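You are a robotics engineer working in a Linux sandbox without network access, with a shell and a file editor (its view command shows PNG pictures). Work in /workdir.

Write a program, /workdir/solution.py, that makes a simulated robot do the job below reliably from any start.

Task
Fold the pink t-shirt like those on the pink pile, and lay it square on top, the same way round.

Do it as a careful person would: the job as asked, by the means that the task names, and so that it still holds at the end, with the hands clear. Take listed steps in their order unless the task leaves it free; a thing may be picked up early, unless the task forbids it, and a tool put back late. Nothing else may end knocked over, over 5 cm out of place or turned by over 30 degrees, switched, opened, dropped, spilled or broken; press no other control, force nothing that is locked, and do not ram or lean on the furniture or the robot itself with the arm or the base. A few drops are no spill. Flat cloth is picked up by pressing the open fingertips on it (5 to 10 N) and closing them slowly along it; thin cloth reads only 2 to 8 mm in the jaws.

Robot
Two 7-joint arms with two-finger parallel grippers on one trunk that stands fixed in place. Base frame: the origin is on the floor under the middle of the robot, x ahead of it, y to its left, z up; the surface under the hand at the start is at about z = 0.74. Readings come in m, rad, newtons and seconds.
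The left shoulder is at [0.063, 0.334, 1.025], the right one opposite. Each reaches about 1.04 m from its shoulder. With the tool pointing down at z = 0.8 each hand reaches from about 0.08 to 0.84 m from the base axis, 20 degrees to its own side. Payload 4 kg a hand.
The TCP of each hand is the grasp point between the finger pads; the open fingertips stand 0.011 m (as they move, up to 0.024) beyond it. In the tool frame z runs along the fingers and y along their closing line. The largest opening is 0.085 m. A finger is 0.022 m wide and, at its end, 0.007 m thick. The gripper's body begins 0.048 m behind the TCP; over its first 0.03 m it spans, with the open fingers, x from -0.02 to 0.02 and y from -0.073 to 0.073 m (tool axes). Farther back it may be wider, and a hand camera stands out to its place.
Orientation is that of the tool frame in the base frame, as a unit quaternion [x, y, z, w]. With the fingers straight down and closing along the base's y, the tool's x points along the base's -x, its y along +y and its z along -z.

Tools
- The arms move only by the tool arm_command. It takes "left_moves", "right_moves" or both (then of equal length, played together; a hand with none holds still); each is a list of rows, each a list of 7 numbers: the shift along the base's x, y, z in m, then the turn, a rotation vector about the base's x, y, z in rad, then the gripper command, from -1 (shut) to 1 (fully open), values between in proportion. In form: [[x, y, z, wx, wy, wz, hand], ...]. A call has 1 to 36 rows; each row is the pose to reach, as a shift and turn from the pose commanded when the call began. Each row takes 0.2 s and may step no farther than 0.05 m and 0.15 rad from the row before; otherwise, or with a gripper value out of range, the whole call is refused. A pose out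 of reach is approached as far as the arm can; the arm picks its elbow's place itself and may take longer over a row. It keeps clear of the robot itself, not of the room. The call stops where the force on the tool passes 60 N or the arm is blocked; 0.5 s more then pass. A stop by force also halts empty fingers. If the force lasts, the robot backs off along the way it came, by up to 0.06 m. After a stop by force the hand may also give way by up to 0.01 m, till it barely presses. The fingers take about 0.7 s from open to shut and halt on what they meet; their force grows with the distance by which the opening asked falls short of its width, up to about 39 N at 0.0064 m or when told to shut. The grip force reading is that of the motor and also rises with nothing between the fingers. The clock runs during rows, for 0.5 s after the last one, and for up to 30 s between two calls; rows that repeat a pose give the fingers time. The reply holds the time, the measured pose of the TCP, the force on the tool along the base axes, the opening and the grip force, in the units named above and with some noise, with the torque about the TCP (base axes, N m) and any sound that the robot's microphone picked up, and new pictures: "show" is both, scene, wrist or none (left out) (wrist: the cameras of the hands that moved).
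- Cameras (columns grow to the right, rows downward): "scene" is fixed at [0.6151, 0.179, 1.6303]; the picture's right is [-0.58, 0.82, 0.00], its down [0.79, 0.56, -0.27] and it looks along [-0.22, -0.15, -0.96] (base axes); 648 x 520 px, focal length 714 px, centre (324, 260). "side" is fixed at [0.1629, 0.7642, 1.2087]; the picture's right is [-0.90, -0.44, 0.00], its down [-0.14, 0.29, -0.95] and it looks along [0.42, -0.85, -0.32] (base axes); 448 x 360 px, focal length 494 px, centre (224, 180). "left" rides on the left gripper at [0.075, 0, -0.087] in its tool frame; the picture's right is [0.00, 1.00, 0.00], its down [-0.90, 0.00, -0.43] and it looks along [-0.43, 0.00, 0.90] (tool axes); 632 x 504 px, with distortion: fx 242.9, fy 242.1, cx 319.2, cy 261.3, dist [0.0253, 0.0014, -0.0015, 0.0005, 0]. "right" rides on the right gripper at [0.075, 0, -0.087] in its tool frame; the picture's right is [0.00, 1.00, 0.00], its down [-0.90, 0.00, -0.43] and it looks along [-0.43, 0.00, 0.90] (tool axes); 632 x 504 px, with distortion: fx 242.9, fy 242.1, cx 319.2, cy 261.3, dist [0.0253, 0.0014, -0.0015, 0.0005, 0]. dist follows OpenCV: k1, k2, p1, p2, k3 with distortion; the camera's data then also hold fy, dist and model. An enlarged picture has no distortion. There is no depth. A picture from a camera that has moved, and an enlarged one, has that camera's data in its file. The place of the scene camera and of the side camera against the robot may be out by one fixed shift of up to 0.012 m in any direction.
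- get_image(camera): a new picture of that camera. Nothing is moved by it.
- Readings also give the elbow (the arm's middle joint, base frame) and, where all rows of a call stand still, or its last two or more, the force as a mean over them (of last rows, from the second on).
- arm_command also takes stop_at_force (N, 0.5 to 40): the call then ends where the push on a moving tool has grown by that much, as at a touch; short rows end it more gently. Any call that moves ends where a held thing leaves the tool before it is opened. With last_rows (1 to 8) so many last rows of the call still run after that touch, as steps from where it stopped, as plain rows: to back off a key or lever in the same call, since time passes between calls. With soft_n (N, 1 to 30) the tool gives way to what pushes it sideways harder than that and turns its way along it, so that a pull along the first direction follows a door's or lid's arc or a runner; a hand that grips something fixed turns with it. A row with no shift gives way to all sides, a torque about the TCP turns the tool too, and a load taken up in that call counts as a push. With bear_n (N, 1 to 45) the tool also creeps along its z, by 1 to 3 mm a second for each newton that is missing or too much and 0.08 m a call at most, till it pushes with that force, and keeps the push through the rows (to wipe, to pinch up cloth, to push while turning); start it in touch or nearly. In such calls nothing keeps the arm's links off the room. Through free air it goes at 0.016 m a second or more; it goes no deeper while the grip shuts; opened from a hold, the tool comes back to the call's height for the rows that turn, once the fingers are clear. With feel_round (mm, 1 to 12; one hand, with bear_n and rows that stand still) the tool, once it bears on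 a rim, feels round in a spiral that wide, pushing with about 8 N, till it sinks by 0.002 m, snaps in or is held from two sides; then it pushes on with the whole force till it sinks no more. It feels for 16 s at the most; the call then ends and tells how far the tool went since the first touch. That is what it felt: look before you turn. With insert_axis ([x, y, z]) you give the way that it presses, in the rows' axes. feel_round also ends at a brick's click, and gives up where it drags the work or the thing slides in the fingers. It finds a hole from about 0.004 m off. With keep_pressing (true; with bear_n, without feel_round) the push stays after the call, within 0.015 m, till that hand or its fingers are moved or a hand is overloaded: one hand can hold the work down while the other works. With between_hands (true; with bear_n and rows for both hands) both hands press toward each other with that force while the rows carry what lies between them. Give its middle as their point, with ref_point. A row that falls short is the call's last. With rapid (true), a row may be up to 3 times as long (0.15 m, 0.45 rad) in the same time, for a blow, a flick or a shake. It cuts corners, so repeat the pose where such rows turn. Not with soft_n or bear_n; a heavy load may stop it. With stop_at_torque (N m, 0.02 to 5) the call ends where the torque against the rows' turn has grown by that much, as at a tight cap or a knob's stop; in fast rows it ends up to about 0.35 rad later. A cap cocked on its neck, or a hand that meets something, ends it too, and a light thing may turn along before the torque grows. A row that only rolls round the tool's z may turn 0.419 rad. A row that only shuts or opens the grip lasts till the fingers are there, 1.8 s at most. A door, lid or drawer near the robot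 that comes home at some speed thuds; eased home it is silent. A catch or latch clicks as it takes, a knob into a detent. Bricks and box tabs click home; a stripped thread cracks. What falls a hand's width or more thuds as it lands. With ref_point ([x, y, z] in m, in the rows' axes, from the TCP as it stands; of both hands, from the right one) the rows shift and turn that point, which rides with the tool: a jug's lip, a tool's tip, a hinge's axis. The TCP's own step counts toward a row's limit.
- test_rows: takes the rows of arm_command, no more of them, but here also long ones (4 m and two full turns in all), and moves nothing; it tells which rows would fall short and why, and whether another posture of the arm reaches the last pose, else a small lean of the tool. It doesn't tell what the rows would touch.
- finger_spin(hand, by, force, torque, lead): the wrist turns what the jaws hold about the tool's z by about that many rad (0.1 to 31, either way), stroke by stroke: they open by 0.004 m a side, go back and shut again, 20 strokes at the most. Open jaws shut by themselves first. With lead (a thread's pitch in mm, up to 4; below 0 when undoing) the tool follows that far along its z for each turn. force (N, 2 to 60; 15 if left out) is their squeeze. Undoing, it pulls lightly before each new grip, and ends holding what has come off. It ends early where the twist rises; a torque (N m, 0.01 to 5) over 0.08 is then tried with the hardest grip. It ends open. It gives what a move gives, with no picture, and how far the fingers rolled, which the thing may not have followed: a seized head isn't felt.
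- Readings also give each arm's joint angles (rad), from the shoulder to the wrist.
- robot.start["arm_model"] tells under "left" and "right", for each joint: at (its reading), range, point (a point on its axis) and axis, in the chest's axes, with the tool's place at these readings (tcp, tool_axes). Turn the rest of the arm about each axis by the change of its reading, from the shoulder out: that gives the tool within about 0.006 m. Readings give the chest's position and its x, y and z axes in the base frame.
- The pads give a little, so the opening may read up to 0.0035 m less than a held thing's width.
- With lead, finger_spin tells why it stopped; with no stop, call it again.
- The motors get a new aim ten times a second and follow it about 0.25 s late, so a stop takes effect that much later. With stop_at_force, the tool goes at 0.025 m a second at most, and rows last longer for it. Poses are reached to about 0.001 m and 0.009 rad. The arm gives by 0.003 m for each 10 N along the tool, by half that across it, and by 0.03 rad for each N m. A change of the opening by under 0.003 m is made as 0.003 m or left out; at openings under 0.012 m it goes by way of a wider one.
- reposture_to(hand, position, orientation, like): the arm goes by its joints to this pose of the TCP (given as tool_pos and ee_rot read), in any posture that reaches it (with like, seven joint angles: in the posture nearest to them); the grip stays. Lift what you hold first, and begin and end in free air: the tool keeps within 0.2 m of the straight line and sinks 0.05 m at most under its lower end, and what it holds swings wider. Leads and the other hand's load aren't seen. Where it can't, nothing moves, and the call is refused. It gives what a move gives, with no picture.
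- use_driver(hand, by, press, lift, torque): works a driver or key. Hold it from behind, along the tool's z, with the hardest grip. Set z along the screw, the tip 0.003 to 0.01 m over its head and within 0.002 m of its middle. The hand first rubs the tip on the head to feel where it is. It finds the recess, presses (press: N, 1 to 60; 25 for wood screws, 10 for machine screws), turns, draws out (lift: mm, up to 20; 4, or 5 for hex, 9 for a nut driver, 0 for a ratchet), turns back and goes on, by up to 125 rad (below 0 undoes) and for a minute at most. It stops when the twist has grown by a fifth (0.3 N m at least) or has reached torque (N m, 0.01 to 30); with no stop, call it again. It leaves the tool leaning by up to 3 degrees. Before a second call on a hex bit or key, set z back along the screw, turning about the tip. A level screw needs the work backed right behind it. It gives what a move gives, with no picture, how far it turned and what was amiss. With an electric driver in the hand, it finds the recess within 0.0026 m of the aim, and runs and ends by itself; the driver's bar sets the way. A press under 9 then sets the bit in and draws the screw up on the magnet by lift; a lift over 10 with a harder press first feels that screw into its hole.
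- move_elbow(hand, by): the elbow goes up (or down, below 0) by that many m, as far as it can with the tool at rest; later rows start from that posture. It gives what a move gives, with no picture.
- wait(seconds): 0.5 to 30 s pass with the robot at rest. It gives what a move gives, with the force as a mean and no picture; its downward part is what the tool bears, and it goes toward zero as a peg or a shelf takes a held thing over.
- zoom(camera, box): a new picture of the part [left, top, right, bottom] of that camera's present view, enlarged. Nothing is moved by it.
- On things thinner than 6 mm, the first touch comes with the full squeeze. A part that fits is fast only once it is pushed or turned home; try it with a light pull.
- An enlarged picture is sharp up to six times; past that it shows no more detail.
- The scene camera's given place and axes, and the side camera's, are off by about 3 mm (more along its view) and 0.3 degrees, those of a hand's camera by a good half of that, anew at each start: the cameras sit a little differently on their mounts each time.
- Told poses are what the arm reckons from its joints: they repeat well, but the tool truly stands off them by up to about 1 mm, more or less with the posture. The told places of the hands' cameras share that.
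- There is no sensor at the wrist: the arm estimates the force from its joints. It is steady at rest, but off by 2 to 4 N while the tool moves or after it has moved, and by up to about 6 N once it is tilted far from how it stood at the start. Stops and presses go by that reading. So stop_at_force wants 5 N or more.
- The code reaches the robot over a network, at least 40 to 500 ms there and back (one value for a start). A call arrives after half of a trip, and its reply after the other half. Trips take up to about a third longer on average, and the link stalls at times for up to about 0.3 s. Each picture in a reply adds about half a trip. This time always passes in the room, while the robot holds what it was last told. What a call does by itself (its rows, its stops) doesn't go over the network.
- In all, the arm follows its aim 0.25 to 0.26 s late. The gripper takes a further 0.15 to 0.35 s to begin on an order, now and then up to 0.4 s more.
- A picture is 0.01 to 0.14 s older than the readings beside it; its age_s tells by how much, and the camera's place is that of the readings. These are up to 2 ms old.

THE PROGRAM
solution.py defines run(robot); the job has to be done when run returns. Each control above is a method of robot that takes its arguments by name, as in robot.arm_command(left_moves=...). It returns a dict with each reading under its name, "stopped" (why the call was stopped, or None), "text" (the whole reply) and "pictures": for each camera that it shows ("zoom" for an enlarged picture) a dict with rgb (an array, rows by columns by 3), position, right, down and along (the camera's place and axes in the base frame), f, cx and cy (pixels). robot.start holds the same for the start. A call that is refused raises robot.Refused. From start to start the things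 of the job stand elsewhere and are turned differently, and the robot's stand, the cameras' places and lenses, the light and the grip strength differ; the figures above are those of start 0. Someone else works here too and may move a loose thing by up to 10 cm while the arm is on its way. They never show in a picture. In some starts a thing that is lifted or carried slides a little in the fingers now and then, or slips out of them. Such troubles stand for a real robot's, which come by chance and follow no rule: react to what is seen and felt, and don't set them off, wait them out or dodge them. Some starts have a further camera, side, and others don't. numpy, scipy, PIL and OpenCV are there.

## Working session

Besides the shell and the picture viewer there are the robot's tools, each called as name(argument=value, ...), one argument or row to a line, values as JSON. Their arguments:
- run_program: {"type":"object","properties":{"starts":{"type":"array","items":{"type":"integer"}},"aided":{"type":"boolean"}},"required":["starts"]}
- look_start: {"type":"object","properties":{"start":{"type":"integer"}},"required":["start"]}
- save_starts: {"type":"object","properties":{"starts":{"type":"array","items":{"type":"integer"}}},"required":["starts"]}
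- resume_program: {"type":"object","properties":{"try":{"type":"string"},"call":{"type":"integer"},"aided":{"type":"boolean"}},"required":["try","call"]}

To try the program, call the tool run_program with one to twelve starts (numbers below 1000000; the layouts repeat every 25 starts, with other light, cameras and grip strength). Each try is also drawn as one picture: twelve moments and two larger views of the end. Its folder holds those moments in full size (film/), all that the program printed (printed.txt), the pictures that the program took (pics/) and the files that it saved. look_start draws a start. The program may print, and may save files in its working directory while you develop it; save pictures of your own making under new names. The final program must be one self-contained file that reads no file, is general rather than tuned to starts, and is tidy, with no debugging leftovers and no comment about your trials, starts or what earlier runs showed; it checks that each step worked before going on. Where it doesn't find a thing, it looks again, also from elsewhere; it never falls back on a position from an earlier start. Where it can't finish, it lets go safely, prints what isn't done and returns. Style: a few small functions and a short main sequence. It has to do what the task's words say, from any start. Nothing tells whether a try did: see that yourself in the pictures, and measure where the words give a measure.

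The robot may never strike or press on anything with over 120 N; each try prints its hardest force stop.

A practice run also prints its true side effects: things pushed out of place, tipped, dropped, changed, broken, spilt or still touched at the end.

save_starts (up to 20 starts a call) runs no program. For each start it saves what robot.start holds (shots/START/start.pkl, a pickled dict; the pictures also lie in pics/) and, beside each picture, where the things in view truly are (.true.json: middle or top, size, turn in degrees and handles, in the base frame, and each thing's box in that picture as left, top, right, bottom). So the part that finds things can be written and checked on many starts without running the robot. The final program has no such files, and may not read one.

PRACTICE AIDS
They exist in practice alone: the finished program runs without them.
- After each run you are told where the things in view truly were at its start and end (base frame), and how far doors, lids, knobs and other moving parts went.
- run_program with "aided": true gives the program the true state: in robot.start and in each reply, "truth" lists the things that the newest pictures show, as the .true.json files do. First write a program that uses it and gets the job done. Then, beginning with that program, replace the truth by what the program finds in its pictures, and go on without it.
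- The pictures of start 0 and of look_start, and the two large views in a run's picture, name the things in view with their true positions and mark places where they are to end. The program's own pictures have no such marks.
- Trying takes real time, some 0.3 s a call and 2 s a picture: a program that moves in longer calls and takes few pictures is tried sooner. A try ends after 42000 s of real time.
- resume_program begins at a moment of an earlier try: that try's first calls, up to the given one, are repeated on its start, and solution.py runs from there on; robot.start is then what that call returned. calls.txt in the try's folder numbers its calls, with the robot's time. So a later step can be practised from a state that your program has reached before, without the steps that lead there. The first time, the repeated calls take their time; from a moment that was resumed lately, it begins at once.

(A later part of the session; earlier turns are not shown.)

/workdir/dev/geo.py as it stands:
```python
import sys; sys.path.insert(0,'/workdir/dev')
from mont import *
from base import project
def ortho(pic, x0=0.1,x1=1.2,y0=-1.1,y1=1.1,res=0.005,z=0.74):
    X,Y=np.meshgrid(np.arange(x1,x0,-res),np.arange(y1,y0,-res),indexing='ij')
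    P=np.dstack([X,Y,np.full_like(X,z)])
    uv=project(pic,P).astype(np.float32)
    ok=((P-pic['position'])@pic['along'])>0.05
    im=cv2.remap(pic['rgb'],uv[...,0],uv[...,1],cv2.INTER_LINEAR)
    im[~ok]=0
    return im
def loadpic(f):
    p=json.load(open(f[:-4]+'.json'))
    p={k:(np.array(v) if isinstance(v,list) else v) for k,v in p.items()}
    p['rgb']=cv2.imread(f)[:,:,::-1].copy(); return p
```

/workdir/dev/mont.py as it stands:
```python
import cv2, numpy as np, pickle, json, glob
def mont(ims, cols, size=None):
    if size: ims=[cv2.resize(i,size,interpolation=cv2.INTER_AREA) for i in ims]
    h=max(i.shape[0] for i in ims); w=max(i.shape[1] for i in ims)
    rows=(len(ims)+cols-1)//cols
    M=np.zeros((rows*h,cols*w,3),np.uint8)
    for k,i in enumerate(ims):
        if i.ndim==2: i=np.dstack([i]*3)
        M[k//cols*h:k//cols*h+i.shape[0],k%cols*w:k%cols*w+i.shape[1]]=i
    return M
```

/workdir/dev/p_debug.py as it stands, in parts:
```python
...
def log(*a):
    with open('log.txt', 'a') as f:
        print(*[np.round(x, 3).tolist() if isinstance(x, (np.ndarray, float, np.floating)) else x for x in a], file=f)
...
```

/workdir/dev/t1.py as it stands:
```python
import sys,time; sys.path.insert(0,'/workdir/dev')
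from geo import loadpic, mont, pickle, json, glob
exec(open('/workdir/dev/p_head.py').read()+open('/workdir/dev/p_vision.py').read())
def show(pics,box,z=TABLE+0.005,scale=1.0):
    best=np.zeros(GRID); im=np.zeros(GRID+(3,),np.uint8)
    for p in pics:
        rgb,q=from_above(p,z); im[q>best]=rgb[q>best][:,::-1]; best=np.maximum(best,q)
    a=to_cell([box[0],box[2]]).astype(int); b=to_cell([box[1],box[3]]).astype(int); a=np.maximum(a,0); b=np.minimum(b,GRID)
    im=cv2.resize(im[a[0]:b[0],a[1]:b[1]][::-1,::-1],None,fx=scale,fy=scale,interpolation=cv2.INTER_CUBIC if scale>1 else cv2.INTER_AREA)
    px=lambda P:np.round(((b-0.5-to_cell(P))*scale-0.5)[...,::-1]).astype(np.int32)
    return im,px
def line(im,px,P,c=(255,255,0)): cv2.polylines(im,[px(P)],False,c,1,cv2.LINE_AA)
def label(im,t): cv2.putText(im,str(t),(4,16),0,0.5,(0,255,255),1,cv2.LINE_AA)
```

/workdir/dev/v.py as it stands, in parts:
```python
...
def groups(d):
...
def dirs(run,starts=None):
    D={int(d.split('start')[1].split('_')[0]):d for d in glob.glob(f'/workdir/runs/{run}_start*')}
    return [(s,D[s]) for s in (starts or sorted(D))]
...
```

View /workdir/tmp/a.png

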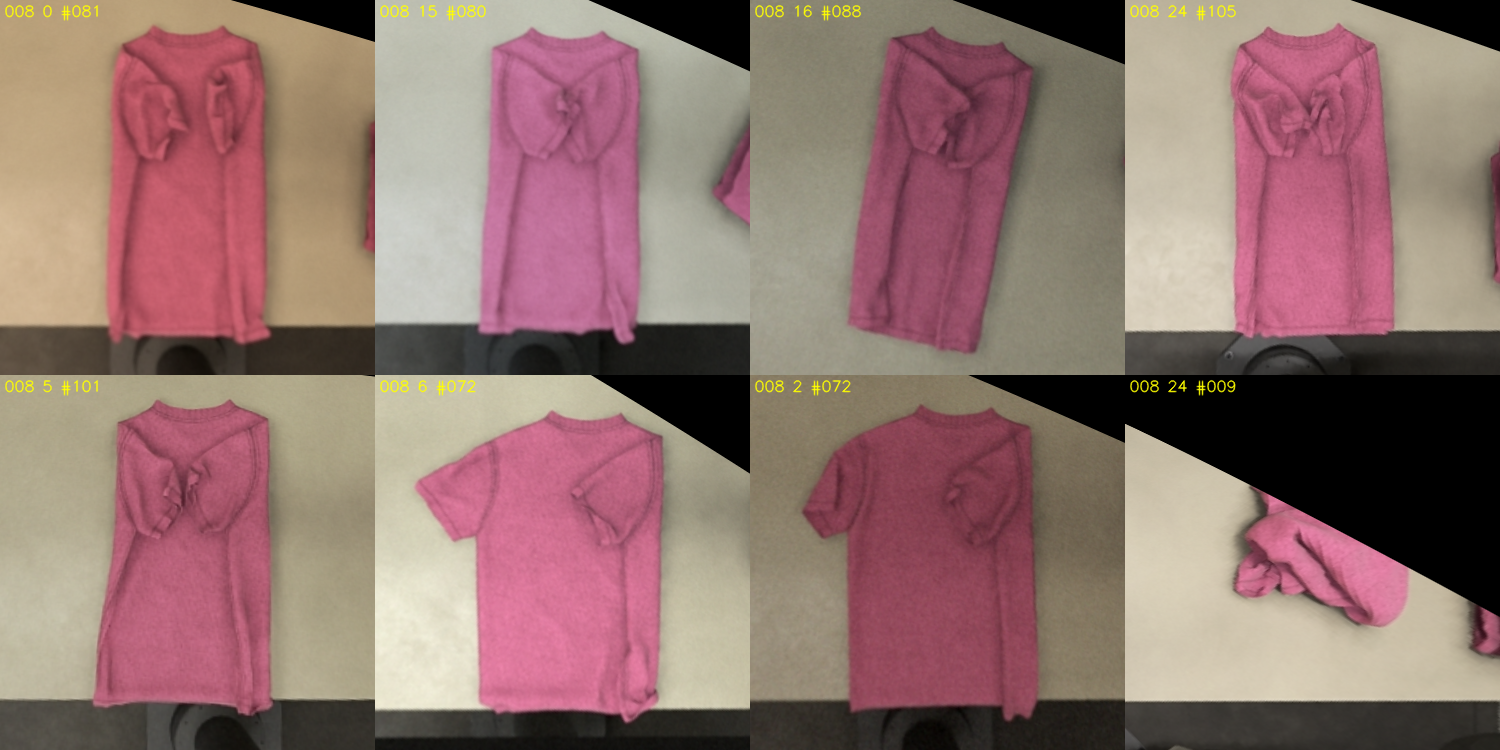

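```bash
cd /workdir/dev && python3 - <<'E'
from v import *
import geo
ims=[]
for s,c in ((24,(.556,-.338)),(3,(.437,-.472)),(0,(.54,-.286))):
    d=dirs('008',[s])[0][1]
    f=[f for f in sorted(glob.glob(d+'/pics/0[01]*_right.png')) if 9<=int(os.path.basename(f)[:3])<=12][0]
    p=loadpic(f); ims.append(geo.ortho(p,c[0]-.17,c[0]+.17,c[1]-.17,c[1]+.17,.34/480,.778)[:480,:480,::-1].copy())
cv2.imwrite('/workdir/tmp/a.png',mont(ims,3))
E
cd ..; grep -h "truth" runs/008_start24/log.txt | tail -3 | cut -c1-400; python3 -c "
import json,glob
for t in json.load(open('shots/24/pics/000_scene.true.json'))['things']: print(t)" | cut -c1-900
```

```text
   truth [0.556, -0.338, 0.771] -90.0
   truth [[0.376, -0.016, 0.758], [0.374, 0.16, 0.754], [0.575, 0.081, 0.745], [0.578, 0.014, 0.749]] [0.411, 0.053, 0.746] 0.35 0.79 [[0.373, -0.076, 0.751], [0.613, -0.077, 0.754], [0.615, 0.156, 0.758], [0.379, 0.177, 0.747]]
   truth [0.556, -0.338, 0.771] -90.0
{'name': 'pink t-shirt', 'centre': [0.613, 0.024, 0.766], 'corners': [[0.497, -0.079, 0.756], [0.695, -0.024, 0.762], [0.741, 0.089, 0.742], [0.554, 0.138, 0.748]], 'top_z': 0.82, 'own_corners': [[0.579, 0.06, 0.742], [0.614, 0.009, 0.767], [0.564, 0.139, 0.742], [0.555, -0.042, 0.741]], 'lies_open': 0.2, 'neck': [0.724, 0.084, 0.743], 'box': [301, 359, 517, 520]}
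{'name': 'folded pink t-shirt', 'centre': [0.556, -0.338, 0.771], 'size': [0.215, 0.244, 0.021], 'yaw': -90.0, 'tilt': 0, 'foot_top_z': [0.761, 0.781], 'box': [7, 370, 208, 520]}
{'name': 'folded pink t-shirt', 'centre': [0.565, -0.335, 0.75], 'size': [0.215, 0.244, 0.021], 'yaw': -93.0, 'tilt': 0, 'foot_top_z': [0.738, 0.762], 'box': [162, 379, 212, 520]}
```

View /workdir/tmp/a.png

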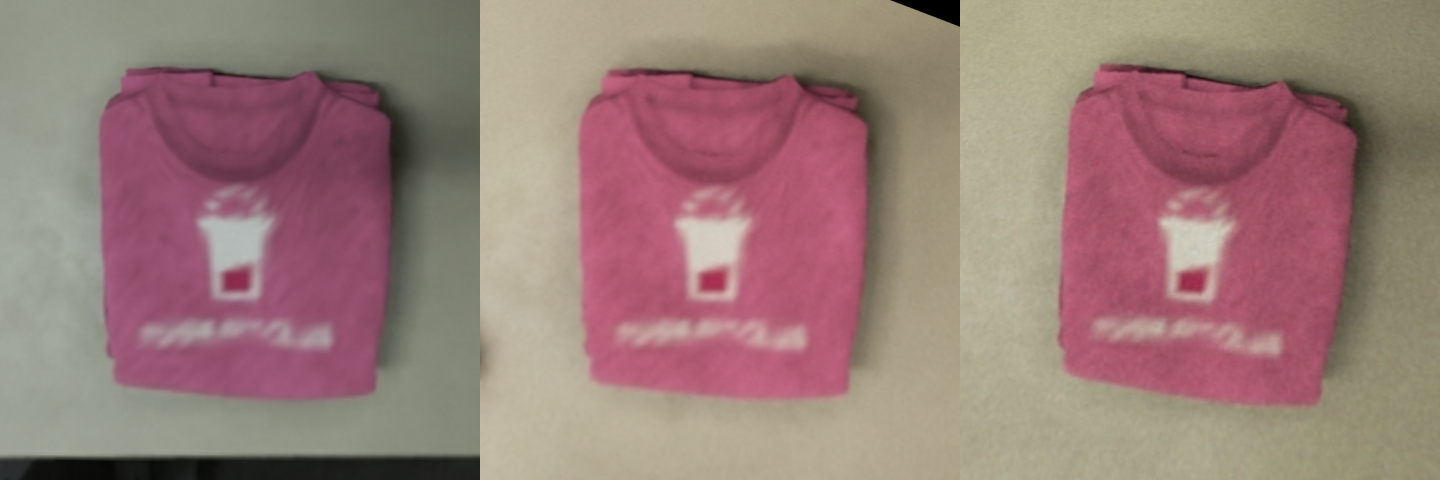

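```bash
cd /workdir/dev && cat > fing.py <<'E'
"""python3 dev/fing.py RUN start:k ... : fingers of the k-th pinch drawn on the look before it"""
from v import *
import geo,ast
run=sys.argv[1]; ims=[]
for a in sys.argv[2:]:
    s,k=map(int,a.split(':')); d=dirs(run,[s])[0][1]
    L=[l for l in open(d+'/log.txt')]; idx=[i for i,l in enumerate(L) if 'bear_n' in l and l[0]=='#'][k]
    n=int(L[idx][1:].split()[0]); before=[l for l in L[:idx] if 'get_image' in l]
    P=[np.array(ast.literal_eval(m)) for m in re.findall(r'[lr]:(\[.*?\])',L[idx])]; W=re.findall(r' w(\S+)',L[idx])
    allp=sorted(glob.glob(d+'/pics/*_left.png')+glob.glob(d+'/pics/*_right.png'))
    G=[g for g in groups(d) if len(g)==2 and g[0][-13:-9]!=g[1][-14:-10] and os.path.basename(g[0])[:3]!=os.path.basename(g[1])[:3]]
    g=G[-1] if k==-1 and W.count('0.0') else G[-2]
    pics=[loadpic(f) for f in g]; c=np.mean(P,axis=0)[:2]; h=.14; N=370
    p=min(pics,key=lambda p:np.linalg.norm(p['position'][:2]-c))
    im=geo.ortho(p,c[0]-h,c[0]+h,c[1]-h,c[1]+h,2*h/N,.745)[:N,:N,::-1].copy()
    for q in P:
        for dx in (-.02,.02): cv2.circle(im,(int((c[1]+h-q[1])/(2*h)*N),int((c[0]+h-q[0]-dx)/(2*h)*N)),3,(0,255,0),-1)
    label(im,f'{s} {W}'); ims.append(im)
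cv2.imwrite('/workdir/tmp/a.png',mont(ims,4))
E
python3 fing.py 008 2:-1 16:-1 24:-1 15:-1; cd ..; for s in 0 5 15 24; do grep bear_n runs/008_start$s/log.txt | sed -E 's/.*\| l:(\[[^]]*\]).* w([0-9.]+) .*\| r:(\[[^]]*\]).* w([0-9.]+) .*/\2 \4/' | tail -5 | tr '\n' '|'; echo; done; grep -v truth runs/008_start15/log.txt | tail -10 | cut -c1-300
```

```text
0.0028 0.0023|0.0028 0.0032|0.0037 0.0032|0.0037 0.0032|0.0021 0.0021|
0.0027 0.0024|0.0036 0.0033|0.0039 0.0033|0.0036 0.0027|0.0027 0.0021|
0.0031 0.0025|0.0037 0.0047|0.0031 0.0037|0.004 0.004|0.0028 0.0019|
0.0023 0.0023|0.0035 0.0031|0.0023 0.0027|0.002 0.0023|0.0016 0.002|
fold costs [1.839, 4.534] [0.762, 0.099, 0.744, -1.589, -0.007, -0.4, 0.04] [0.767, -0.051, 0.745, 1.553, 0.009, 0.5, 0.04] [0.397, 0.115, 0.77, -1.589, 0.182, -0.137, 0.0] [0.387, -0.054, 0.77, 1.553, 0.751, 0.12, 0.0]
#68 t=137.4 real=2085 rows=7 rapid | l:[0.7637, 0.1093, 0.8472] F[0.4, -0.2, -0.5] w0.04 e[0.47, 0.33, 1.13] q7 1.318 | r:[0.7667, -0.0623, 0.8465] F[1.1, -0.2, -0.3] w0.04 e[0.47, -0.32, 1.12] q7 1.278 
#69 t=139.3 real=2100 rows=3 | l:[0.7626, 0.1083, 0.7721] F[-0.1, 0.6, -1.3] w0.04 e[0.47, 0.34, 1.1] q7 1.335 | r:[0.7659, -0.0624, 0.7723] F[1.3, -0.4, 1.2] w0.04 e[0.48, -0.33, 1.09] q7 1.311 
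#70 t=141.9 real=2141 rows=3 bear_n | l:[0.7642, 0.105, 0.7696] F[-0.8, 1.4, 7.4] w0.0028 e[0.47, 0.34, 1.1] q7 1.335 | r:[0.7679, -0.0579, 0.7684] F[2.5, -1.6, 4.3] w0.0019 e[0.48, -0.32, 1.09] q7 1.311 
#71 t=148.4 real=2238 rows=20 show | l:[0.3911, 0.1176, 0.7888] F[1.1, -3.1, -0.1] w0.0025 e[0.27, 0.26, 1.38] q7 0.342 | r:[0.368, -0.0562, 0.7827] F[0.9, 1.8, -2.2] w0.0019 e[0.17, -0.05, 1.32] q7 1.232 
#72 t=150.0 real=2264 rows=1 | l:[0.3909, 0.1189, 0.7885] F[-0.1, -0.8, 0.2] w0.0357 e[0.27, 0.26, 1.38] q7 0.354 | r:[0.3683, -0.0569, 0.7825] F[0.8, 0.5, -2.6] w0.0347 e[0.17, -0.05, 1.32] q7 1.234 
#73 t=151.4 real=2284 rows=2 | l:[0.3864, 0.123, 0.8681] F[0.8, 0.2, -1.1] w0.0357 e[0.23, 0.32, 1.41] q7 0.648 | r:[0.3425, -0.0587, 0.8532] F[0.1, 0.1, -0.9] w0.0347 e[0.1, -0.14, 1.4] q7 1.887 
#74 t=154.6 real=2295 rows=7 rapid | l:[0.4241, 0.1392, 1.1141] F[0.7, -0.6, 0.1] w0.0853 e[0.17, 0.32, 1.43] q7 -0.084 | r:[0.4251, -0.0805, 1.1149] F[1.5, -0.6, -0.2] w0.0853 e[0.21, -0.31, 1.42] q7 2.953 
#75 get_image {'camera': 'left'}
#76 get_image {'camera': 'right'}
```

View /workdir/tmp/a.png

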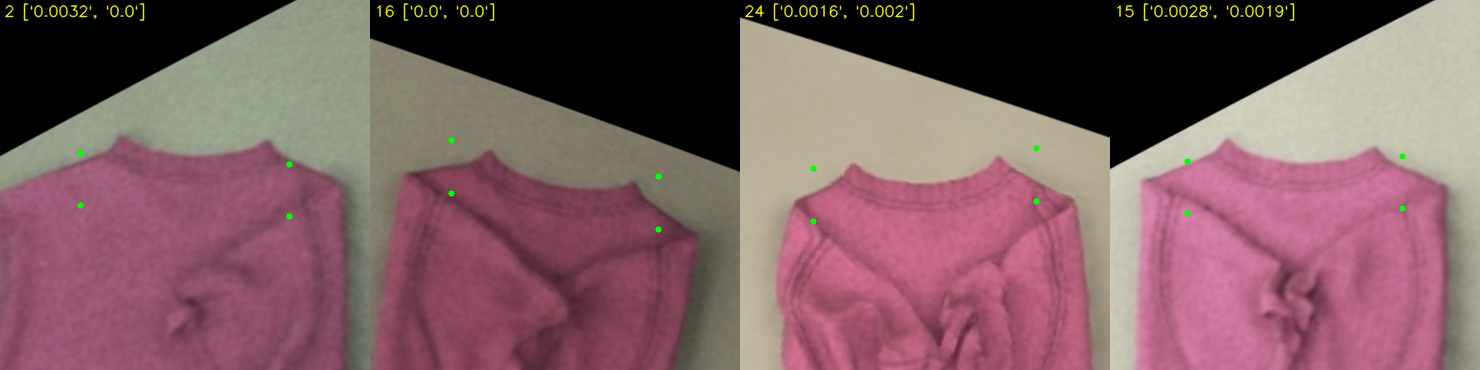

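```bash
cd /workdir && for s in 0 5 15 24 16 2 6; do echo -n "$s: "; grep "truth \[\[" runs/008_start$s/log.txt | sed -E 's/.*\]\] \[[^]]*\] ([0-9.]+) ([0-9.]+) .*/\1@\2/' | uniq | tr '\n' ' '; echo; done; python3 - <<'E'
import cv2,numpy as np,glob
ims=[]
for s in (0,5,15,24):
    f=sorted(glob.glob(f'/workdir/runs/008_start{s}/pics/*_left.png'))[-1]; a=cv2.imread(f); ims.append(cv2.resize(a[60:330,150:520],None,fx=2,fy=2,interpolation=cv2.INTER_CUBIC))
cv2.imwrite('/workdir/tmp/a.png',np.vstack([np.hstack(ims[:2]),np.hstack(ims[2:])]))
E
```

```text
0: 0.2@0.82 0.33@0.887 0.63@0.772 0.92@0.765 0.94@0.763 0.75@0.78 0.61@0.78 0.37@0.788 
5: 0.2@0.82 0.37@0.882 0.6@0.774 0.88@0.78 0.89@0.782 0.83@0.781 0.92@0.766 0.72@0.773 0.63@0.776 0.38@0.783 
15: 0.2@0.82 0.34@0.889 0.61@0.775 0.91@0.77 0.92@0.764 0.74@0.774 0.61@0.781 0.34@0.782 
24: 0.2@0.82 0.35@0.887 0.57@0.784 0.93@0.768 0.93@0.762 0.92@0.773 0.91@0.773 0.75@0.777 0.61@0.777 0.35@0.79 
16: 0.2@0.82 0.36@0.882 0.63@0.772 0.83@0.777 0.95@0.765 0.76@0.768 0.58@0.775 
2: 0.2@0.82 0.39@0.883 0.6@0.772 0.93@0.768 0.92@0.765 0.76@0.765 0.6@0.784 
6: 0.2@0.82 0.28@0.881 0.62@0.778 0.94@0.762 0.93@0.764 0.75@0.779 
```

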